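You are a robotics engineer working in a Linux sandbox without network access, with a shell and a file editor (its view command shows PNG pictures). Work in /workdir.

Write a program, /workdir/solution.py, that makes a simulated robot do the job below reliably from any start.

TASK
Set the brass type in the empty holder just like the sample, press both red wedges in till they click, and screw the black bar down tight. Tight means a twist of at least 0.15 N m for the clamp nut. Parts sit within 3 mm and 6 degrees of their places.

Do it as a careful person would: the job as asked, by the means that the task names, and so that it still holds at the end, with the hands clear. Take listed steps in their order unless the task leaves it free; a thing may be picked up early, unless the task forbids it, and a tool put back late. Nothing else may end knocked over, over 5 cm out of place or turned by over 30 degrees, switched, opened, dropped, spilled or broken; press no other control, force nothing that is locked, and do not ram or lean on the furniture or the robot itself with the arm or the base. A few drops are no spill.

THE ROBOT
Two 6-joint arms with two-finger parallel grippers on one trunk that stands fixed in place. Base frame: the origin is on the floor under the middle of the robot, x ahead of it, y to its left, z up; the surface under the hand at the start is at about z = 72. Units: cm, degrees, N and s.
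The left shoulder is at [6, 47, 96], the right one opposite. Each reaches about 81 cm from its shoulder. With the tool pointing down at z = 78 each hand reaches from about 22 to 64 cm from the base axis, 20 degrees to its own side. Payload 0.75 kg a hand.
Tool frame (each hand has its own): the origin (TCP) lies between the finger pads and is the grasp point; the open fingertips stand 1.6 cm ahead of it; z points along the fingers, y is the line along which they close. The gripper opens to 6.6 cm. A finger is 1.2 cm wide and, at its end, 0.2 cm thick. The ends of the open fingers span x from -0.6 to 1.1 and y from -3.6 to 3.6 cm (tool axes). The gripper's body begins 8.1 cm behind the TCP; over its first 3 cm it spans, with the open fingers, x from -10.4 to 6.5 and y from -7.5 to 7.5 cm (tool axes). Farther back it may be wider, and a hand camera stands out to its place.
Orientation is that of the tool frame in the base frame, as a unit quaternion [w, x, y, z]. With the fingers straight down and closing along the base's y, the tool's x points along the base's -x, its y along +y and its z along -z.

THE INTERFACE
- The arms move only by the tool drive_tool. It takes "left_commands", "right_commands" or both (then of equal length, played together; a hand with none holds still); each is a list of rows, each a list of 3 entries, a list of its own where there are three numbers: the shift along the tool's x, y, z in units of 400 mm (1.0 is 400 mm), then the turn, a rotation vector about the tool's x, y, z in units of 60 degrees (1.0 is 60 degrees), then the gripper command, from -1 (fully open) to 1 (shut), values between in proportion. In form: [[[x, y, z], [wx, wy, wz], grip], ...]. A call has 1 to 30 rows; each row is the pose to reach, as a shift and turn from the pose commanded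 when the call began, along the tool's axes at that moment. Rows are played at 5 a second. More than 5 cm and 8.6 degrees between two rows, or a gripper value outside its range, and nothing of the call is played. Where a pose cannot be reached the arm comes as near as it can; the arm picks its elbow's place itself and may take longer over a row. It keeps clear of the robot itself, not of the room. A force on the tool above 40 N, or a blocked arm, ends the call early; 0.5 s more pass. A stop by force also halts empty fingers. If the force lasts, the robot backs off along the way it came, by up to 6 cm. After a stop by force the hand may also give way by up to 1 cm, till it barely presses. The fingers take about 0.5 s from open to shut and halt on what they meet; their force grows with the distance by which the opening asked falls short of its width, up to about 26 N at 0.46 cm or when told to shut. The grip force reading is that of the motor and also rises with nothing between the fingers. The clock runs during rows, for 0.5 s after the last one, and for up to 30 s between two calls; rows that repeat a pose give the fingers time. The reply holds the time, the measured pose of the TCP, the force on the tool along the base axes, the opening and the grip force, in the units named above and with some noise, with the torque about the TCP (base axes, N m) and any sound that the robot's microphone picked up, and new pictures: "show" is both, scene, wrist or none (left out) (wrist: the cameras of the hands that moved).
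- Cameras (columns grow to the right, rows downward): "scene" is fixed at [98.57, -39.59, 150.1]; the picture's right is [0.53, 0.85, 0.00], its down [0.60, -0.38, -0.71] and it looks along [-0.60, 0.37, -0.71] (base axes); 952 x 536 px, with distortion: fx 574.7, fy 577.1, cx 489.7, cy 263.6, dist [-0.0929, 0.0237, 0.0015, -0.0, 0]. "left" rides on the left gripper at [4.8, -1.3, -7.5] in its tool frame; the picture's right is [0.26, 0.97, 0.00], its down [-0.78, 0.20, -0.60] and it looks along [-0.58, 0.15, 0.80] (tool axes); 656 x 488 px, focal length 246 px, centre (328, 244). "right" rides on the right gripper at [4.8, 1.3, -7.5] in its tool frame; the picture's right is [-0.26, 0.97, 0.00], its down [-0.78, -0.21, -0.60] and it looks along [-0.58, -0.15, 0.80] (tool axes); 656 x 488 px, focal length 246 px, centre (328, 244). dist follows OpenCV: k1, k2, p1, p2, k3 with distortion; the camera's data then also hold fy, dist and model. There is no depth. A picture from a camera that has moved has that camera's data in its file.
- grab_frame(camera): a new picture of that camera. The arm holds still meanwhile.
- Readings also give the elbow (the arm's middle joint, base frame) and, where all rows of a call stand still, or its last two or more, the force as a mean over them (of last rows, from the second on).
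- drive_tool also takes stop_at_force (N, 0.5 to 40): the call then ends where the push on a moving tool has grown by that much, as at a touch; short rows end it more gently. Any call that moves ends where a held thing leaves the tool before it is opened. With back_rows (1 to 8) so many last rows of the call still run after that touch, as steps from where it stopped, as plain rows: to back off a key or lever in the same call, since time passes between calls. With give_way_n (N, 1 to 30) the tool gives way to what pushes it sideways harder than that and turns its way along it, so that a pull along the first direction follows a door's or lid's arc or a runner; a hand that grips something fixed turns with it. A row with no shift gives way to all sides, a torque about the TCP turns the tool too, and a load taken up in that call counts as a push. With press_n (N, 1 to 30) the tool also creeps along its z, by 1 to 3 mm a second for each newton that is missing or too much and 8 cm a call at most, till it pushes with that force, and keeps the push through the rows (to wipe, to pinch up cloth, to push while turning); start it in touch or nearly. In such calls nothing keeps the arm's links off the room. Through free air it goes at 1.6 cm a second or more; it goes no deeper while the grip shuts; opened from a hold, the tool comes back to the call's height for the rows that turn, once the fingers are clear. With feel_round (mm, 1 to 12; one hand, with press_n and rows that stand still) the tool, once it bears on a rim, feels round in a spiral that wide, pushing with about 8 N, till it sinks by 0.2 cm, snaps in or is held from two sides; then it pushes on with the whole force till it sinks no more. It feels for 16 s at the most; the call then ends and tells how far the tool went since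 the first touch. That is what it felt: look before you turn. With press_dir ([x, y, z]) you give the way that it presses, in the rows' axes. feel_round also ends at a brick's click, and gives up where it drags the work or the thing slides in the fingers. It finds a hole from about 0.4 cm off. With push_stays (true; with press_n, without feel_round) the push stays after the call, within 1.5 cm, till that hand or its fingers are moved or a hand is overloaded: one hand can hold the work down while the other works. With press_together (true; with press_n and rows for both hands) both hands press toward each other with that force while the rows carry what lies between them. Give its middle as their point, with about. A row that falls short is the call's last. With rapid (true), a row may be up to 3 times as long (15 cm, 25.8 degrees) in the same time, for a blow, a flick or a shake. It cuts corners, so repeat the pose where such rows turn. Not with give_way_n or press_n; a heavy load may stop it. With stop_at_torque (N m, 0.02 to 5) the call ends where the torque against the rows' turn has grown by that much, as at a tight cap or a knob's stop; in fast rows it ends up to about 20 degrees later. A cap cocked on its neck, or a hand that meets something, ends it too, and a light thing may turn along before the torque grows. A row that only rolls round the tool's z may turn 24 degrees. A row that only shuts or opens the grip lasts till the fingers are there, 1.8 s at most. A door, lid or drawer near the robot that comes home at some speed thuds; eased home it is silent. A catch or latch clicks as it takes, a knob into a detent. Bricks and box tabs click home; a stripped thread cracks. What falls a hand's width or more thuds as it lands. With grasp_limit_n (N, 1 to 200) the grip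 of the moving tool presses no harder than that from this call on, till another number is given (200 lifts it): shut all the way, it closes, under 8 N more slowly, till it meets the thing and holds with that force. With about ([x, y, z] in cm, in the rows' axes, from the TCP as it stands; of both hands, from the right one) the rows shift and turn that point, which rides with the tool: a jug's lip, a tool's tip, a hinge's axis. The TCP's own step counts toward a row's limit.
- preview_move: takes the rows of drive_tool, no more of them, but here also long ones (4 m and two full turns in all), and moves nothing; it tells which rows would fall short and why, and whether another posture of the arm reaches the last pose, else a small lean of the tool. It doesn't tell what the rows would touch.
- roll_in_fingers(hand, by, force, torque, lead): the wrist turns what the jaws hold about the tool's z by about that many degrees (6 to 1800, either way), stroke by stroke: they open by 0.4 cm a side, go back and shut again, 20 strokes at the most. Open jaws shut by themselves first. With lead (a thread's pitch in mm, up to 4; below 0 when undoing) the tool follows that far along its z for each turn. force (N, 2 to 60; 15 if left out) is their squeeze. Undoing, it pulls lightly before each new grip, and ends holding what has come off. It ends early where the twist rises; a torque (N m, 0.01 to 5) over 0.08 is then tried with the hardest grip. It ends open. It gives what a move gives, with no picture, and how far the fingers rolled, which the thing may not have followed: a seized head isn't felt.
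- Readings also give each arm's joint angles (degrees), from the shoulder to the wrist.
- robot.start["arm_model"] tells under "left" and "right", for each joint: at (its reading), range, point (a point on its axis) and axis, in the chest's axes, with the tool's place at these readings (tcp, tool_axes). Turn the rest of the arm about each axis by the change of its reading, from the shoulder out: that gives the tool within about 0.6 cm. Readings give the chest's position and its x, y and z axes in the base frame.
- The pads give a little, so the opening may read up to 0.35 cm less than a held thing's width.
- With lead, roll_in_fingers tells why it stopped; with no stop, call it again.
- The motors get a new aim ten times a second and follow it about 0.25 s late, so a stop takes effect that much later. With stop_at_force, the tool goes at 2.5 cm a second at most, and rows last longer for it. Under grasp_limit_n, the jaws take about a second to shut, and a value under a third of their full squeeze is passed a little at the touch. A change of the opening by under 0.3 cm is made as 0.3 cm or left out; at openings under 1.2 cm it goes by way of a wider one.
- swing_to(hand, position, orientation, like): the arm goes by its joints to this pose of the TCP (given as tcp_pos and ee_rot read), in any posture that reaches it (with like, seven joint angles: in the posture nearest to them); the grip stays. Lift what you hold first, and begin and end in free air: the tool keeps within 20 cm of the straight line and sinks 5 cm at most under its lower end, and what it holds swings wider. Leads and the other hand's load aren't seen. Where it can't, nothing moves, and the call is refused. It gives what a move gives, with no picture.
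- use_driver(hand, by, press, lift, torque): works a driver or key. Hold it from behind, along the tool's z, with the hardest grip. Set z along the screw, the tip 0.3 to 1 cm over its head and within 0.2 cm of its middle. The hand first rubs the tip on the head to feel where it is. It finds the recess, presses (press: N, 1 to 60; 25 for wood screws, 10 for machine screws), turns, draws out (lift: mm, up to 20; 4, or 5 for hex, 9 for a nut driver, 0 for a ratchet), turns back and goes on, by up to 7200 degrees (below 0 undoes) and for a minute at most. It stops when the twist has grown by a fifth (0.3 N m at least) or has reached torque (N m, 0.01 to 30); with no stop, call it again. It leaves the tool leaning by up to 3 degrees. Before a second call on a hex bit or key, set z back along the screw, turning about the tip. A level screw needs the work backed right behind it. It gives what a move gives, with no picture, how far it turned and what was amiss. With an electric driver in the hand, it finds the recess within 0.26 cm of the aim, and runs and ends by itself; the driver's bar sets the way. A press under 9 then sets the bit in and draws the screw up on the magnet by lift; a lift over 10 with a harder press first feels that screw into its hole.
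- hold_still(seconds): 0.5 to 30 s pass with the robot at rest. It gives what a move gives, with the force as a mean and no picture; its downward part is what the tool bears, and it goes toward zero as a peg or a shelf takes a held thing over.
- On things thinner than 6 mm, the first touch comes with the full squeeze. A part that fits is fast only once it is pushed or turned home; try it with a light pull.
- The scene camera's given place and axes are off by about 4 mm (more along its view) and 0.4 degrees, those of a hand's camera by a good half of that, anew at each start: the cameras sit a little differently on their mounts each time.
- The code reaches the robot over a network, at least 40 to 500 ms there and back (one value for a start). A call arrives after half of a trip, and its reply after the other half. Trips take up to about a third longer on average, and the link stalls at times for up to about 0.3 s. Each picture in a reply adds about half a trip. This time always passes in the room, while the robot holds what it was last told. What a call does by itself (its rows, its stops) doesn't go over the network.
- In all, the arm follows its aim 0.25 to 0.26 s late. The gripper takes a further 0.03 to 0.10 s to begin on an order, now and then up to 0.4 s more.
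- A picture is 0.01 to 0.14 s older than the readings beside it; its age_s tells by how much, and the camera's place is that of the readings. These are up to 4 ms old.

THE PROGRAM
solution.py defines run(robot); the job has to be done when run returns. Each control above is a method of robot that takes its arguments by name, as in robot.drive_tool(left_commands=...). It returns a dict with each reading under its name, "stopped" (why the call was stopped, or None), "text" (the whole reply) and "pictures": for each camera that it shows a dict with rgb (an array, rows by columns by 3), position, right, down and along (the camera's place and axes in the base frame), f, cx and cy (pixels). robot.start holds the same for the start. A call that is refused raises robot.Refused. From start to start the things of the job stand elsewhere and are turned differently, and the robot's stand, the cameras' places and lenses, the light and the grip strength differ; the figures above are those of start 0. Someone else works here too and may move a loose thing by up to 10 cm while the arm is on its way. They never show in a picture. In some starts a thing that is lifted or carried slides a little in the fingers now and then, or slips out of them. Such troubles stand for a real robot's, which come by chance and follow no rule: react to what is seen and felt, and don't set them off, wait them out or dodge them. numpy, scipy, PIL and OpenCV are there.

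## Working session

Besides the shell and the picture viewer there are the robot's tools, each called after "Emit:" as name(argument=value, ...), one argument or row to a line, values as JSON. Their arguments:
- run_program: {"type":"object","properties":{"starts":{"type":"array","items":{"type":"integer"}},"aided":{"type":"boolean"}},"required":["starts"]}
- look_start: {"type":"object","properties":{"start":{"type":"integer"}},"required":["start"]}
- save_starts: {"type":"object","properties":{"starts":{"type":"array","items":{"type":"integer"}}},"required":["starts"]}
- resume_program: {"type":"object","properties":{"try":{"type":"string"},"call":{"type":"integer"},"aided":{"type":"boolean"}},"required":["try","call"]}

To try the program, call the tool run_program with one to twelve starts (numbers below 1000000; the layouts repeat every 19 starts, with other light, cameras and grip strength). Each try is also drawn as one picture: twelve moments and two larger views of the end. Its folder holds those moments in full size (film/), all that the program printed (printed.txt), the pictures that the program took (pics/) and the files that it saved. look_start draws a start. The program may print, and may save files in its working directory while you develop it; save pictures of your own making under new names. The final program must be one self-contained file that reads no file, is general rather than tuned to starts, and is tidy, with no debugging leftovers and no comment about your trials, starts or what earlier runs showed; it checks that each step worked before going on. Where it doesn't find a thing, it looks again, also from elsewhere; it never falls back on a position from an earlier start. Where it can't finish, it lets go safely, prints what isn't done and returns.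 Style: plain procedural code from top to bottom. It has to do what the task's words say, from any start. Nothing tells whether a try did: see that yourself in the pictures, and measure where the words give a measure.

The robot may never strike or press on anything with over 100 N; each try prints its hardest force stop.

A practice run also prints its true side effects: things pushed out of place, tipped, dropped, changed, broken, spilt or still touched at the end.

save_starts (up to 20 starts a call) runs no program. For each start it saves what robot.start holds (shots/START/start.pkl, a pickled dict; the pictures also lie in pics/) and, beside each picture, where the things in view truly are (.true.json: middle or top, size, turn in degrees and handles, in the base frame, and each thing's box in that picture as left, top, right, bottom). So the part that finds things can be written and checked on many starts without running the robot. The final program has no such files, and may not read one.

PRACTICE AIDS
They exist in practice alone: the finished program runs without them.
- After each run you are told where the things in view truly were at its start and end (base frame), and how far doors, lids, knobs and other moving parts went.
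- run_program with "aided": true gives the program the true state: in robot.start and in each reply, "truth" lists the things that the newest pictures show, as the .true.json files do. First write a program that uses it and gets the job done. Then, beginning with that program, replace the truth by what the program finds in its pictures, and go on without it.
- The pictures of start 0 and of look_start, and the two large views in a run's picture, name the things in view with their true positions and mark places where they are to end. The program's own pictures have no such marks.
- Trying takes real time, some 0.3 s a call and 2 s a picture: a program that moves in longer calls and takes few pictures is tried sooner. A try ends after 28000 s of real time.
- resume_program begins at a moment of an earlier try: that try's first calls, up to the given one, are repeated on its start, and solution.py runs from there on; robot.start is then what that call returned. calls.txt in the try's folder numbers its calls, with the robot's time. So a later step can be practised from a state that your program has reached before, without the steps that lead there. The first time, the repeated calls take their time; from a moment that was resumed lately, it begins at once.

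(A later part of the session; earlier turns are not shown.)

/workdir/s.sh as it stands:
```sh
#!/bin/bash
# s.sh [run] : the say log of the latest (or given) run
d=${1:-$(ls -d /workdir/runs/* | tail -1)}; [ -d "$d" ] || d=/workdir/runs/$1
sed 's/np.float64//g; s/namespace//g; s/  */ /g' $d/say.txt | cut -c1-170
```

```bash
cd /workdir; for d in runs/020*; do ./s.sh $d | grep -v 'holder\|checkp' | awk '!/in hand/ || !s++'; done
```

```text
 23 63.5 plan bar right 1.08 [ -6.06 -30.48 0. -0.09 0.02 87.56] tilt 22.56 False
 30 83.8 in hand bar 0.71 1.54 [ 0.02 0.04 0.11 -0.43 6.52 1.77]
 34 93.3 TRY bar 0.08 3.58 [3.23 3.87] [-0.07 -0.14 -0.05 -1.81 0.44 0.58] [ 0.22 0.7 -2.02] [ 0.01 -0.02 0.02] [47.4, -1.1, 76.7] y90 t1
 40 106.1 TRY bar 0.15 3.34 [2.87 3.81] [-0.05 -0.14 -0.26 -2.64 0.15 0.77] [ 3.84 4.88 -3.9 ] [ 0. -0.02 0.16] [47.4, -1.1, 76.5] y90 t2
 46 119.8 TRY bar 0.08 3.14 [4.66 1.47] [-0.23 -0.04 -0.54 9.02 -4.07 -0.06] [-2.88 -2.52 -2.46] [ 0.02 -0.03 0.06] [47.2, -1.2, 76.4] y91 t8
 19 58.5 plan bar right 1.54 [ -7.85 -27.49 -0. -0.06 0. 93.05] tilt 29.98 False
 27 77.3 in hand bar 0.67 1.54 [ 0.01 -0.07 0.04 0.13 0.65 -0.3 ]
 31 86.4 TRY bar 0.08 3.57 [3.47 3.6 ] [-0.06 0.03 -0.07 0.38 -0.71 0.07] [-2.15 -1.35 -3.46] [ 0. -0.03 -0.2 ] [57.4, -6.1, 76.7] y-90 t1
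 37 98.7 TRY bar 0.15 3.37 [1.87 4.51] [-0.27 -0.01 -0.41 7.49 -4.39 1.26] [-4.8 -2.72 -3.15] [ 0.01 0.08 -0.1 ] [57.2, -6.1, 76.5] y-88 t7
 43 112.4 TRY bar 0.08 3.11 [2.6 4.14] [ 0.03 0. -0.23 4.35 -0.18 0.53] [ 1.94 1.7 -1.95] [-0.1 0.02 -0.05] [57.4, -6.1, 76.3] y-90 t8
```

```bash
cd /workdir && ls && wc -l src/*.py dev/*.py && cat build.py s.sh && cat src/00* src/10_geometry.py src/20_arm.py
```

```text
build.py
dev
pics
runs
s.sh
shots
solution.py
src
start0
tools
v
    76 src/10_geometry.py
   153 src/20_arm.py
   161 src/30_camera.py
   191 src/40_calibrate.py
   264 src/50_parts.py
   222 src/60_moves.py
   257 src/70_grasp.py
   101 src/80_rows.py
    39 src/90_clamp.py
  1464 dev/core.py
    40 dev/e1.py
    27 dev/e2.py
    33 dev/e3.py
    18 dev/e4.py
     9 dev/e5.py
    11 dev/e6.py
    23 dev/e7.py
    54 dev/harness.py
    34 dev/layouts.py
    28 dev/lg.py
    34 dev/mock.py
     8 dev/show.py
    10 dev/t1.py
    50 dev/t10.py
    14 dev/t11.py
    15 dev/t12.py
    19 dev/t13.py
    22 dev/t14.py
    21 dev/t15.py
    10 dev/t16.py
     7 dev/t17.py
     7 dev/t18.py
     9 dev/t19.py
     5 dev/t2.py
    13 dev/t20.py
    22 dev/t21.py
    15 dev/t22.py
    12 dev/t23.py
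    28 dev/t24.py
    24 dev/t25.py
    18 dev/t3.py
    14 dev/t4.py
     7 dev/t5.py
    20 dev/t6.py
    34 dev/t7.py
    11 dev/t8.py
    12 dev/t9.py
  3666 total
import sys,glob
parts=sorted(glob.glob('/workdir/src/*.py'))
text=''.join(open(p).read() for p in parts)
open('/workdir/dev/core.py','w').write(text)
for extra in sys.argv[1:]: text+='\n'+open(extra).read()
if len(sys.argv)>1: open('/workdir/solution.py','w').write(text)
#!/bin/bash
# s.sh [run] : the say log of the latest (or given) run
d=${1:-$(ls -d /workdir/runs/* | tail -1)}; [ -d "$d" ] || d=/workdir/runs/$1
sed 's/np.float64//g; s/namespace//g; s/  */ /g' $d/say.txt | cut -c1-170
"""Sets the brass type like the sample, wedges both rows and screws the bar down.

Lengths are in cm and angles in degrees. Poses are 4 x 4 matrices in the holder's frame: its origin
lies on the table under the holder's middle, y runs along the channels toward the wedges, z is up.
"""
import functools
import itertools
from types import SimpleNamespace as Record

import cv2
import numpy as np
from scipy.spatial.transform import Rotation

state = Record()


class Trouble(Exception):
    """A step did not work out."""


# ---------------------------------------------------------------- poses

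def frame(place=(0, 0, 0), axes=np.eye(3)):
    place, axes = np.asarray(place, float), np.asarray(axes, float)
    pose = np.zeros(np.broadcast_shapes(place.shape[:-1], axes.shape[:-2]) + (4, 4))
    pose[..., :3, :3], pose[..., :3, 3], pose[..., 3, 3] = axes, place, 1
    return pose


def shift(x=0., y=0., z=0.):
    return frame(np.stack(np.broadcast_arrays(x, y, z), -1))


def turn(axis, degrees):
    angle = np.radians(degrees)
    pose = np.zeros(np.shape(angle) + (4, 4))
    i, j = (axis + 1) % 3, (axis + 2) % 3
    pose[..., axis, axis] = pose[..., 3, 3] = 1
    pose[..., i, i] = pose[..., j, j] = np.cos(angle)
    pose[..., j, i] = np.sin(angle)
    pose[..., i, j] = -np.sin(angle)
    return pose


def inverse(pose):
    axes = np.swapaxes(pose[..., :3, :3], -1, -2)
    return frame(-(axes @ pose[..., :3, 3:])[..., 0], axes)


def carry(pose, points):
    return np.asarray(points, float) @ pose[:3, :3].T + pose[:3, 3]


def nudged(pose, step):
    """The pose shifted by step[:3] and turned about its own origin by step[3:], in fixed axes."""
    step = np.array(step, float)
    axes = Rotation.from_rotvec(step[..., 3:], degrees=True).as_matrix() @ pose[..., :3, :3]
    return frame(pose[..., :3, 3] + step[..., :3], axes)


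def gap(start, end):
    """The step that nudges start into end."""
    axes = end[..., :3, :3] @ np.swapaxes(start[..., :3, :3], -1, -2)
    return np.concatenate([end[..., :3, 3] - start[..., :3, 3],
                           Rotation.from_matrix(axes).as_rotvec(degrees=True)], -1)


def size(vector):
    return np.linalg.norm(vector, axis=-1)


def slopes(function, count):
    """A function's value at zero and its derivatives there, along a new last axis."""
    value = function(np.zeros(count))
    return value, np.stack([(function(1e-4 * unit) - value) / 1e-4 for unit in np.eye(count)], -1)


# ---------------------------------------------------------------- the arms

HANDS = ("left", "right")
SHOULDER = {"left": shift(6, 47, 96), "right": shift(6, -47, 96)}
JOINT_SIGN = {"left": np.array([-1, 1, 1, -1, 1, -1.]), "right": np.ones(6)}
UPPER_ARM, FOREARM, HAND_LENGTH, ELBOW_OFFSET = 30.594, 30.0, 19.974, 11.31
JOINT_LOW = np.array([-120, -95, 13, -120, 8, -171.])
JOINT_HIGH = np.array([120, 66, 160, 120, 122, 171.])
FULL_OPENING = 6.6
MASSES = np.array([1.0, 1.2, 0.45, -0.02])
SAG = np.array([0, .125, .08, .3, .3, 0])
FRICTION = np.array([.25, .65, .4, .15, .15, .25])
COMPLIANCE = np.array([.77, .17, .24, .9, .4, 3.3])


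def arm_chain(q):
    """Joint axes, a point on each and the tool's pose, all from the shoulder."""
    q = np.asarray(q, float)
    waist = turn(2, q[..., 0])
    upper = waist @ turn(1, q[..., 1] + ELBOW_OFFSET - 90)
    fore = waist @ turn(1, q[..., 1] + q[..., 2] - 90)
    rolled = fore @ turn(0, q[..., 3])
    hand = rolled @ turn(1, q[..., 4])
    elbow = UPPER_ARM * upper[..., :3, 0]
    wrist = elbow + FOREARM * fore[..., :3, 0]
    axes = [waist[..., :3, 2], waist[..., :3, 1], waist[..., :3, 1], fore[..., :3, 0], rolled[..., :3, 1],
            hand[..., :3, 0]]
    tool = frame(wrist + HAND_LENGTH * hand[..., :3, 0], (hand @ turn(0, q[..., 5]) @ turn(1, 90))[..., :3, :3])
    return np.stack(axes, -2), np.stack([0 * elbow, 0 * elbow, elbow, wrist, wrist, wrist], -2), tool


def arm_angles(tool):
    """Joint angles for a tool pose given from the shoulder; NaN where it is out of reach."""
    wrist = tool[..., :3, 3] - HAND_LENGTH * tool[..., :3, 2]
    span = size(wrist)
    pitch = np.arctan2(size(wrist[..., :2]), wrist[..., 2])
    with np.errstate(invalid="ignore"):
        upper = np.degrees(pitch - np.arccos((UPPER_ARM**2 + span**2 - FOREARM**2) / (2 * UPPER_ARM * span)))
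        fore = np.degrees(pitch + np.arccos((FOREARM**2 + span**2 - UPPER_ARM**2) / (2 * FOREARM * span)))
    waist = np.degrees(np.arctan2(wrist[..., 1], wrist[..., 0]))
    m = turn(1, 90 - fore) @ turn(2, -waist) @ tool @ turn(1, -90)
    last = np.degrees([np.arctan2(m[..., 1, 0], -m[..., 2, 0]), np.arccos(np.clip(m[..., 0, 0], -1, 1)),
                       np.arctan2(m[..., 0, 1], m[..., 0, 2])])
    return np.stack([waist, upper - ELBOW_OFFSET, fore - upper + ELBOW_OFFSET, *last], -1)


def weight_levers(q):
    """Torque (N m) on each joint from 1 kg at the elbow, the wrist, the TCP and 1 m beside the TCP."""
    axes, pivots, tool = arm_chain(q)
    points = np.stack([pivots[..., 2, :], pivots[..., 3, :], tool[..., :3, 3]], -2)
    arms = points[..., None, :, :] - pivots[..., :, None, :]
    arms[..., 3:, 0, :] = 0
    arms = np.concatenate([arms, 100 * tool[..., None, None, :3, 0] + 0 * arms[..., :1, :]], -2)
    return .0981 * (arms[..., 0] * axes[..., None, 1] - arms[..., 1] * axes[..., None, 0])


def weight_torques(hand, q):
    return weight_levers(q) @ (MASSES + [0, 0, state.load[hand], 0])


def jacobian(q, point):
    """Motion (cm, degrees) of a point fixed in the tool, per degree of each joint, in base axes."""
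    axes, pivots, tool = arm_chain(q)
    return np.vstack([np.radians(np.cross(axes, carry(tool, point) - pivots)).T, axes.T])


def tool_pose(hand, q, model=None):
    """Where the tool truly is when the joints read q."""
    arm = (model or state.model).arms[hand]
    return arm.shoulder @ arm_chain(q + arm.offset + arm.flex * weight_torques(hand, q))[2]


def joints_for(hand, tool):
    """What the joints read when the tool truly has this pose."""
    arm = state.model.arms[hand]
    q = arm_angles(inverse(arm.shoulder) @ tool) - arm.offset
    return q - arm.flex * weight_torques(hand, q - arm.flex * weight_torques(hand, q))


def joint_room(q):
    """Degrees left to the nearest joint limit; negative where the pose is out of reach."""
    return np.nan_to_num(np.minimum(q - JOINT_LOW, JOINT_HIGH - q).min(-1), nan=-99)


def take_readings(reply):
    state.reply = reply
    for hand in HANDS:
        q = np.delete(reply[hand + "_joint angles"], 2) * JOINT_SIGN[hand]
        w, x, y, z = reply[hand + "_ee_rot"]
        read = frame(reply[hand + "_tcp_pos"], Rotation.from_quat([x, y, z, w]).as_matrix())
        miss = gap(SHOULDER[hand] @ arm_chain(q)[2], read)
        weights = np.array([100, 100, 100, 15, 15, 15.])
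        slope = jacobian(q, (0, 0, 0)) * weights[:, None]
        state.joints[hand] = q + np.linalg.solve(slope.T @ slope + 900 * np.eye(6), slope.T @ (miss * weights))
        state.opening[hand] = reply[hand + "_width"]


def play(hand, aims, **options):
    """Sends joint aims to an arm, one a row. Tells whether all of them were played."""
    poses, last = [], state.aim[hand]
    for aim in aims:
        step = gap(*arm_chain([last, aim])[2])
        count = int(max(size(step[:3]) / 4.8, size(step[3:]) / 8.3)) + 1
        poses += list(np.linspace(last, aim, count + 1)[1:])
        last = aim
    for first in range(0, len(poses), 30):
        part = np.array(poses[first:first + 30])
        steps = gap(np.eye(4), inverse(arm_chain(state.aim[hand])[2]) @ arm_chain(part)[2])
        grip = float(np.clip(1 - 2 * state.asked[hand] / FULL_OPENING, -1, 1))
        rows = [[(step[:3] / 40).tolist(), (step[3:] / 60).tolist(), grip] for step in steps]
        reply = state.robot.drive_tool(**{hand + "_commands": rows}, **options)
        take_readings(reply)
        state.aim[hand] = part[-1]
        if reply["stopped"] or "out of reach" in reply["text"]:
            reset_aim(hand)
            return False
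    return True


def reset_aim(hand):
    """Makes the robot's commanded pose a known one again, without moving the arm."""
    q = state.joints[hand]
    state.aim[hand] = q - SAG * weight_torques(hand, q)
    pose = SHOULDER[hand] @ arm_chain(state.aim[hand])[2]
    orientation = np.roll(Rotation.from_matrix(pose[:3, :3]).as_quat(), 1)
    take_readings(state.robot.swing_to(hand=hand, position=pose[:3, 3].tolist(), orientation=orientation.tolist()))


def aims_for(hand, path):
    """Aims that lead the soft joints along a path of readings, against sag and friction."""
    sag, last = SAG * weight_torques(hand, path), state.joints[hand]
    lead = np.clip((state.aim[hand] - last + sag[0]) / FRICTION, -1, 1)
    aims = []
    for q, down in zip(path, sag):
        lead = np.clip(lead + (q - last) / .03, -1, 1)
        aims.append(q - down + lead * FRICTION)
        last = q
    return np.array(aims)


def follow(hand, corners, speed=20., rest=1, **options):
    """Moves through joint readings at a speed (cm/s), easing in and out."""
    corners = np.vstack([state.joints[hand], corners])
    fine = np.vstack([np.linspace(a, b, 8, endpoint=False) for a, b in zip(corners, corners[1:])] + [corners[-1]])
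    tools = arm_chain(fine)[2]
    steps = gap(tools[:-1], tools[1:])
    rows = np.r_[0, np.cumsum(np.maximum(size(steps[:, :3]) * 5 / speed, size(steps[:, 3:]) / 7.6) + 1e-6)]
    count = int(rows[-1] + 2)
    pace = np.cumsum(np.minimum(1, np.minimum(np.arange(1, count + 1) / 2, np.arange(count, 0, -1) / 3)))
    path = np.stack([np.interp(pace / pace[-1] * rows[-1], rows, column) for column in fine.T], -1)
    aims = aims_for(hand, path)
    return play(hand, list(aims) + [aims[-1]] * rest, **options)cat: 'src/00*': No such file or directory
```

```bash
cd /workdir && cat src/30_camera.py src/40_calibrate.py
```

```text
# ---------------------------------------------------------------- cameras and edges

MOUNT = {"left": frame((4.765, -1.275, -7.44), Rotation.from_matrix(
             np.transpose([[.2553, .9669, 0], [-.7757, .2047, -.597], [-.577, .1525, .8024]])).as_matrix()),
         "right": frame((4.765, 1.275, -7.44), Rotation.from_matrix(
             np.transpose([[-.2553, .9669, 0], [-.7757, -.2047, -.597], [-.577, -.1525, .8024]])).as_matrix())}
# A finger's cross-sections: height along the tool, its span in x, and its span outward from the opening.
FINGER = np.array([[1.75, -.35, .8, -.1, .2], [-2.7, -.8, 1.65, .3, 1.75], [-3.9, -1, 2.4, .4, 2.4],
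                   [-4.7, -1.1, 2.65, .5, 2.7], [-5.7, -1.2, 2.55, .5, 2.7], [-7, -1.2, 2.1, .5, 2.7]])


def finger_corners(opening, side):
    return np.array([[(x, side * (y + opening / 2), z) for x, y in ((x0, y0), (x1, y0), (x1, y1), (x0, y1))]
                     for z, x0, x1, y0, y1 in FINGER])


def make_view(picture, hand=None):
    view = Record(hand=hand, image=picture["rgb"].astype(np.float32), dist=picture.get("dist"),
                  focal=np.array([picture["f"], picture.get("fy", picture["f"])]),
                  centre=np.array([picture["cx"], picture["cy"]]) - .5)
    view.hidden = np.zeros(view.image.shape[:2], np.uint8)
    if hand is None:
        axes = np.transpose([picture["right"], picture["down"], picture["along"]])
        view.pose = frame(picture["position"], Rotation.from_matrix(axes).as_matrix())
        return view
    view.joints, view.opening = state.joints[hand], state.opening[hand]
    view.pose = state.model.arms[hand].mount
    for side in (-1, 1):
        rings = project(view, finger_corners(view.opening, side)).clip(-3000, 3000).astype(np.int32)
        for pair in zip(rings, rings[1:]):
            cv2.fillConvexPoly(view.hidden, cv2.convexHull(np.vstack(pair)), 1)
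    view.hidden = cv2.dilate(view.hidden, np.ones((9, 9), np.uint8))
    view.pose = tool_pose(hand, view.joints) @ view.pose
    return view


def snap(hand):
    play(hand, [state.aim[hand]], show="wrist")
    return make_view(state.reply["pictures"][hand], hand)


def project(view, points, pose=None):
    pose = view.pose if pose is None else pose
    seen = (points - pose[:3, 3]) @ pose[:3, :3]
    flat = seen[..., :2] / np.maximum(seen[..., 2:], .05)
    if view.dist is not None:
        k1, k2, p1, p2, _ = view.dist
        x, y = flat[..., :1], flat[..., 1:]
        r2 = np.minimum(x * x + y * y, 3)
        flat = flat * (1 + k1 * r2 + k2 * r2 * r2) + np.concatenate(
            [2 * p1 * x * y + p2 * (r2 + 2 * x * x), p1 * (r2 + 2 * y * y) + 2 * p2 * x * y], -1)
    return flat * view.focal + view.centre


def sample(image, pixels):
    pixels = np.asarray(pixels, np.float32)
    return cv2.remap(image, pixels[..., 0], pixels[..., 1], cv2.INTER_LINEAR)


def in_sight(view, pixels, margin=4):
    height, width = view.hidden.shape
    inside = np.clip(pixels, margin, [width - 1 - margin, height - 1 - margin])
    whole = inside.round().astype(int)
    return (inside == pixels).all(-1) & (view.hidden[whole[..., 1], whole[..., 0]] == 0)


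def on_plane(pose, rays, height=0.):
    rays = rays @ pose[:3, :3].T
    return pose[:3, 3] + rays * (height - pose[2, 3]) / rays[..., 2:]


def box(pose, low, high):
    """A solid box: the pose of its middle and its half sizes."""
    return pose @ frame(np.add(low, high) / 2), np.subtract(high, low) / 2


def behind(eye, points, boxes, margin=-.01):
    """Which points are hidden from the eye by any of the boxes."""
    hidden = np.zeros(len(points), bool)
    for pose, half in boxes:
        start = (eye - pose[:3, 3]) @ pose[:3, :3]
        ray = (points - eye) @ pose[:3, :3] + 1e-9
        a, b = (-half - margin - start) / ray, (half + margin - start) / ray
        enter, leave = np.minimum(a, b).max(1), np.maximum(a, b).min(1)
        hidden |= (enter < leave) & (enter < 1) & (leave > 0)
    return hidden


def edge_points(corners, colour, spacing=.25, closed=True):
    """Rows of point, direction and the colour that grows toward the left, along a line of corners."""
    corners = np.array(corners, float)
    rows = []
    for a, b in list(zip(corners, np.roll(corners, -1, 0)))[:None if closed else -1]:
        count = max(1, int(size(b - a) / spacing))
        for share in (np.arange(count) + .5) / count:
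            rows.append([*(a + share * (b - a)), *((b - a) / size(b - a)), *colour])
    return np.array(rows)


def rectangle(x0, x1, y0, y1, z):
    return [(x0, y0, z), (x1, y0, z), (x1, y1, z), (x0, y1, z)]


def circle(x, y, z, radius, count=24):
    return turn(2, np.arange(count) * 360 / count)[:, :3, 0] * radius + (x, y, z)


def grid(x0, x1, y0, y1, z, spacing):
    return np.stack(np.meshgrid(np.arange(x0, x1 + spacing / 2, spacing), np.arange(y0, y1 + spacing / 2, spacing), z,
                                indexing="ij"), -1)[:, :, 0]


# How an edge shows: as a step in a given colour, as a dark line, or as a step of any sign.
STEP, LINE, ANY = 0, 1, 2
CONTRAST = (.55, .45, .45, ANY)


def find_edges(view, pose, edges, reach):
    """Searches across each edge. Gives its pixel, the normal there and the strength found."""
    points = carry(pose, edges[:, :3])
    pixels = project(view, points)
    along = project(view, points + .01 * edges[:, 3:6] @ pose[:3, :3].T) - pixels
    along /= size(along)[:, None] + 1e-9
    normal = along[:, ::-1] * [1, -1]
    offsets = np.arange(-reach - 1.5, reach + 1.6, .5)
    line = pixels[:, None] + offsets[None, :, None] * normal[:, None]
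    colours = sum(sample(view.image, line + side * along[:, None]) for side in (-1.5, -.5, .5, 1.5)) / 4
    profile = (colours * edges[:, None, 6:9]).sum(-1)
    kind = edges[:, 9:]
    strength = np.select([kind == STEP, kind == LINE],
                         [profile[:, 4:] - profile[:, :-4], profile[:, 4:] + profile[:, :-4] - 2 * profile[:, 2:-2]],
                         size((colours[:, 4:] - colours[:, :-4]) * edges[:, None, 6:9]))
    offsets = offsets[2:-2]
    inner = strength[:, 1:-1]
    peaks = (inner >= strength[:, :-2]) & (inner >= strength[:, 2:])
    best = (peaks * np.sqrt(inner.clip(0)) * np.exp(-.5 * (offsets[1:-1] / reach)**2)).argmax(1) + 1
    a, b, c = (strength[np.arange(len(best)), best + i] for i in (-1, 0, 1))
    found = pixels + (offsets[best] + .25 * np.clip((a - c) / (a - 2 * b + c - 1e-6), -2, 2))[:, None] * normal
    return found, normal, np.where((b >= a) & (b >= c) & in_sight(view, found), b, 0)


def prism_edges(outline, low, high, eye, colour, spacing=.12):
    """The edges of an upright prism that face the eye: its outline against the room, and its creases."""
    outline = np.array(outline, float)[:, :2]
    ahead = np.roll(outline, -1, 0) - outline
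    sides = (eye[0] - outline[:, 0]) * ahead[:, 1] - (eye[1] - outline[:, 1]) * ahead[:, 0] > 0
    edges = []
    for i, (a, b) in enumerate(zip(outline, outline + ahead)):
        for start, end, left, right in (((*a, high), (*b, high), eye[2] > high, sides[i]),
                                        ((*a, low), (*b, low), sides[i], eye[2] < low),
                                        ((*a, low), (*a, high), sides[i - 1], sides[i])):
            if left != right:
                edges.append(edge_points([start, end] if left else [end, start], colour, spacing, False))
            elif left and (start[2] == end[2] or ahead[i] @ ahead[i - 1] < .8 * size(ahead[i]) * size(ahead[i - 1])):
                edges.append(edge_points([start, end], CONTRAST, spacing, False))
    return np.vstack(edges)


def carry_edges(pose, edges):
    return np.hstack([carry(pose, edges[:, :3]), edges[:, 3:6] @ pose[:3, :3].T, edges[:, 6:]])

# ---------------------------------------------------------------- finding the holder, calibrating the arms

TABLE_HEIGHT = 72.
HOLDER_X, HOLDER_Y, RIM, FLOOR = 4.8, 12.03, 1.82, 1.2
ROW_X, CHANNEL_HALF, CHANNEL_END = 2.54, 1.46, 6.96
STUD_Y, STUD_RADIUS, STUD_TOP = 10.2, .3, 4.4
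MAP_SCALE = 5
MAP = grid(-26, 26, -55, 60, 0., 1 / MAP_SCALE)
# Spreads of what is unknown: the holder's place, the scene camera, and for each arm the joint
# offsets, the joints' flex, the camera's mount and the shoulder.
SPREAD = np.r_[3, 3, .2, .05, .05, 3, .5, .5, .6, .4, .4, .4,
               np.tile(np.r_[[3] * 6, .01, .1, .2, 1, 1, 1, [.15] * 3, [.3] * 3, [.1] * 3, [.15] * 3], 2)]
POSE_NOISE = np.array([.06, .06, .05, .2, .2, .2])


def holder_boxes(pose=np.eye(4)):
    inner, outer = ROW_X - CHANNEL_HALF, ROW_X + CHANNEL_HALF
    spans = [((-HOLDER_X, -HOLDER_Y, 0), (HOLDER_X, HOLDER_Y, FLOOR)), ((-inner, -HOLDER_Y, 0), (inner, HOLDER_Y, RIM))]
    for side in (-1, 1):
        x0, x1 = sorted((side * outer, side * HOLDER_X))
        y0, y1 = sorted((side * CHANNEL_END, side * HOLDER_Y))
        spans += [((x0, -HOLDER_Y, 0), (x1, HOLDER_Y, RIM)), ((-HOLDER_X, y0, 0), (HOLDER_X, y1, RIM)),
                  ((-STUD_RADIUS, side * STUD_Y - STUD_RADIUS, 0), (STUD_RADIUS, side * STUD_Y + STUD_RADIUS, STUD_TOP))]
    return [box(pose, *span) for span in spans]


def holder_edges(eye):
    """The holder's outline, its channels and the red marks, as they show from the eye."""
    edges = [edge_points(rectangle(-HOLDER_X, HOLDER_X, -HOLDER_Y, HOLDER_Y, RIM), (1, 0, 0, STEP))]
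    for x in (-ROW_X, ROW_X):
        top, bottom = (rectangle(x - CHANNEL_HALF, x + CHANNEL_HALF, -CHANNEL_END, CHANNEL_END, z) for z in (RIM, FLOOR))
        facing = [eye[1] + CHANNEL_END, x + CHANNEL_HALF - eye[0], CHANNEL_END - eye[1], eye[0] - x + CHANNEL_HALF]
        for i, ahead in enumerate(facing):
            pair = [i, (i + 1) % 4]
            if ahead * (RIM - FLOOR) / (eye[2] - RIM)**2 > .012:
                edges.append(edge_points(np.array(top)[pair], (-1, 0, 0, STEP), closed=False))
                if i != 2:
                    edges.append(edge_points(np.array(bottom)[pair], (1, 0, 0, STEP), closed=False))
            elif ahead < 0 and i != 2:
                edges.append(edge_points(np.array(top)[pair], (1, 0, 0, LINE), closed=False))
        edges.append(edge_points(np.roll(rectangle(x - 1, x + 1, 5.4, 6.9, FLOOR), 1, 0), (1, -1, 0, STEP), closed=False))
    edges = np.vstack(edges)
    return edges[~behind(eye, edges[:, :3], holder_boxes())]


def build_model(values):
    site = inverse(nudged(state.site, values[:6]))
    model = Record(scene=site @ nudged(state.scene_given, values[6:12]), arms={})
    for hand, own in zip(HANDS, values[12:].reshape(2, -1)):
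        model.arms[hand] = Record(offset=own[:6], flex=own[6:12], mount=nudged(MOUNT[hand], own[12:18]),
                                  shoulder=site @ nudged(SHOULDER[hand], own[18:24]))
    return model


def likeness(picture, pattern):
    pattern = cv2.GaussianBlur(pattern.astype(np.float32), (0, 0), 1)
    return cv2.matchTemplate(picture.astype(np.float32), pattern, cv2.TM_CCOEFF_NORMED).clip(0)


def spot_holder(scene, middle, filled):
    """Finds a bright plate with two red spots at one end, empty or with two rows of brass."""
    x, y, _ = np.moveaxis(grid(-7, 7, -14, 14, 0, .25), -1, 0)
    plate, rows = (abs(x) < HOLDER_X) & (abs(y) < HOLDER_Y), abs(abs(x) - ROW_X) < 1
    places = grid(-35, 35, -55, 55, 3.3 if filled else 1.5, .25)
    best = (0, None)
    for yaw in range(-24, 25, 3):
        around = middle @ turn(2, yaw)
        red, green, blue = cv2.split(sample(scene.image, project(scene, carry(around, places))))
        score = likeness((red - green - 25).clip(0, 60), rows & (abs(y - 6.15) < .75))**.5
        if filled:
            score *= likeness((np.minimum(red, green) - blue).clip(0, 40), rows & (abs(y + .9) < 6))
        else:
            score *= likeness(np.minimum(red, blue).clip(0, 130), plate)
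        i, j = np.unravel_index(score.argmax(), score.shape)
        if score[i, j] > best[0]:
            best = (score[i, j], around @ shift(*places[i + x.shape[0] // 2, j + x.shape[1] // 2, :2]))
    return best


def table_texture(view):
    """The table's paint as seen from above, and where it shows."""
    pixels = project(view, MAP)
    red, green, blue = cv2.split(sample(cv2.GaussianBlur(view.image, (0, 0), 1.3) if view.hand else view.image, pixels))
    eye = view.pose[:3, 3]
    shows = in_sight(view, pixels) & (blue > red - 2) & (red < 150) & (blue > green - 5) & (size(MAP - eye) < 3.2 * eye[2])
    shows = cv2.erode(shows.astype(np.float32), np.ones((3, 3)))
    paint = np.log(blue + 25) - .6 * np.log(red + 25)
    fine, coarse = (cv2.GaussianBlur(paint * shows, (0, 0), s) / (cv2.GaussianBlur(shows, (0, 0), s) + 1e-3) for s in (.7, 4))
    return (fine - coarse) * shows, shows


def match_texture(view, reference, reach, half=12):
    """Pairs of table points: where the view puts a patch of paint, and where the scene camera does."""
    paint, shows = table_texture(view)
    cover = cv2.blur(shows * reference[1], (2 * half + 1,) * 2)
    edge, pairs = half + reach, []
    for i, j in itertools.product(range(edge, paint.shape[0] - edge, 8), range(edge, paint.shape[1] - edge, 8)):
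        patch = paint[i - half:i + half + 1, j - half:j + half + 1]
        if cover[i, j] < .6 or patch.std() < .01:
            continue
        score = cv2.matchTemplate(reference[0][i - edge:i + edge + 1, j - edge:j + edge + 1], patch, cv2.TM_CCORR_NORMED)
        a, b = np.unravel_index(score.argmax(), score.shape)
        if score[a, b] > .5 and 0 < min(a, b) and max(a, b) < 2 * reach:
            step = [index - reach + .5 * (low - high) / (low - 2 * score[a, b] + high - 1e-9)
                    for index, (low, _, high) in ((a, score[a - 1:a + 2, b]), (b, score[a, b - 1:b + 2]))]
            pairs.append((MAP[i, j], MAP[i, j] + np.r_[step, 0] / MAP_SCALE))
    return np.reshape(pairs, (-1, 2, 3))


def sight_camera(view, rounds, others=()):
    """Moves a view's pose to fit the table's paint and the holder's edges, and keeps that evidence."""
    scene = state.scene
    reference = table_texture(scene)
    for paint_reach, edge_reach in rounds:
        pairs = match_texture(view, reference, paint_reach) if paint_reach else np.zeros((0, 2, 3))
        rays, scene_rays = carry(inverse(view.pose), pairs[:, 0]), carry(inverse(scene.pose), pairs[:, 1])
        edges = holder_edges(view.pose[:3, 3])
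        edges = edges[~behind(view.pose[:3, 3], edges[:, :3], others)]
        found, normal, strength = find_edges(view, np.eye(4), edges, max(edge_reach, 1))
        good = (strength > 10) & (edge_reach > 0)

        def misses(step):
            pose = nudged(view.pose, step[:6])
            paint = on_plane(pose, rays) - on_plane(nudged(scene.pose, step[6:]), scene_rays)
            across = ((project(view, edges[good, :3], pose) - found[good]) * normal[good]).sum(1)
            return np.r_[paint[:, :2].ravel() / .07, across / .4]

        for tolerance in (16, 8, 4, 2, 1, 1, 1)[0 if paint_reach > 6 else 2:]:
            miss, slope = slopes(misses, 12)
            weight = .25 / (1 + (miss / tolerance)**2)
            info, pull = slope.T @ (slope * weight[:, None]), slope.T @ (weight * miss)
            step = -np.linalg.solve(info[:6, :6] + np.diag([2, 2, 2, 1, 1, 1]), pull[:6])
            view.pose = nudged(view.pose, step)
    agreeing = int((abs(miss) < 2).sum())
    if agreeing < 40 or agreeing < .5 * len(miss):
        return False
    noise = np.zeros((12, 12))
    if view.hand:
        swing = np.eye(6)
        swing[:3, 3:] = np.radians(np.cross(np.eye(3), -10 * view.pose[:3, 2])).T
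        noise[:6, :6] = swing @ np.diag(POSE_NOISE**2) @ swing.T
    blur = np.linalg.inv(np.eye(12) + info @ noise)
    state.evidence.append(Record(hand=view.hand, joints=getattr(view, "joints", None), pose=view.pose, scene=scene.pose,
                                 info=blur @ info, pull=blur @ (pull + info[:, :6] @ step)))
    return True


def calibrate():
    """Fits the arms' errors, the cameras' errors and the holder's place to all the evidence."""
    evidence = state.evidence
    seen, scenes = np.array([e.pose for e in evidence]), np.array([e.scene for e in evidence])
    info, pull = np.array([e.info for e in evidence]), np.array([e.pull for e in evidence])

    def misses(step):
        model = build_model(state.values + step * SPREAD)
        poses = np.tile(model.scene, (len(evidence), 1, 1))
        for hand in HANDS:
            own = [i for i, e in enumerate(evidence) if e.hand == hand]
            if own:
                poses[own] = tool_pose(hand, np.array([evidence[i].joints for i in own]), model) @ model.arms[hand].mount
        return np.hstack([gap(seen, poses), gap(scenes, model.scene)])

    for softness in (1e6, 100, 30):
        miss, slope = slopes(misses, len(SPREAD))
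        strain = np.einsum("nij,nj->ni", info, miss)
        weight = 1 / (1 + (strain * miss).sum(1) / softness)
        normal = np.einsum("n,nia,nib->ab", weight, slope, info @ slope) + np.eye(len(SPREAD))
        push = np.einsum("n,nia,ni->a", weight, slope, strain + pull) + state.values / SPREAD
        state.values = state.values - np.linalg.solve(normal, push) * SPREAD
    state.model = build_model(state.values)
    state.scene.pose = state.model.scene
    return miss


def begin(robot):
    vars(state).clear()
    state.robot, state.evidence = robot, []
    state.joints, state.opening, state.aim = {}, {}, {}
    state.load, state.asked = dict.fromkeys(HANDS, 0.), dict.fromkeys(HANDS, FULL_OPENING)
    take_readings(robot.start)
    state.scene = make_view(robot.start["pictures"]["scene"])
    state.scene_given = state.scene.pose
    score, state.site = spot_holder(state.scene, shift(50, 0, TABLE_HEIGHT), filled=False)
    state.values = np.zeros(len(SPREAD))
    state.model = build_model(state.values)
    state.scene.pose = state.model.scene
    sight_camera(state.scene, ((0, 4), (0, 2), (0, 2)))
    calibrate()
    return score
```

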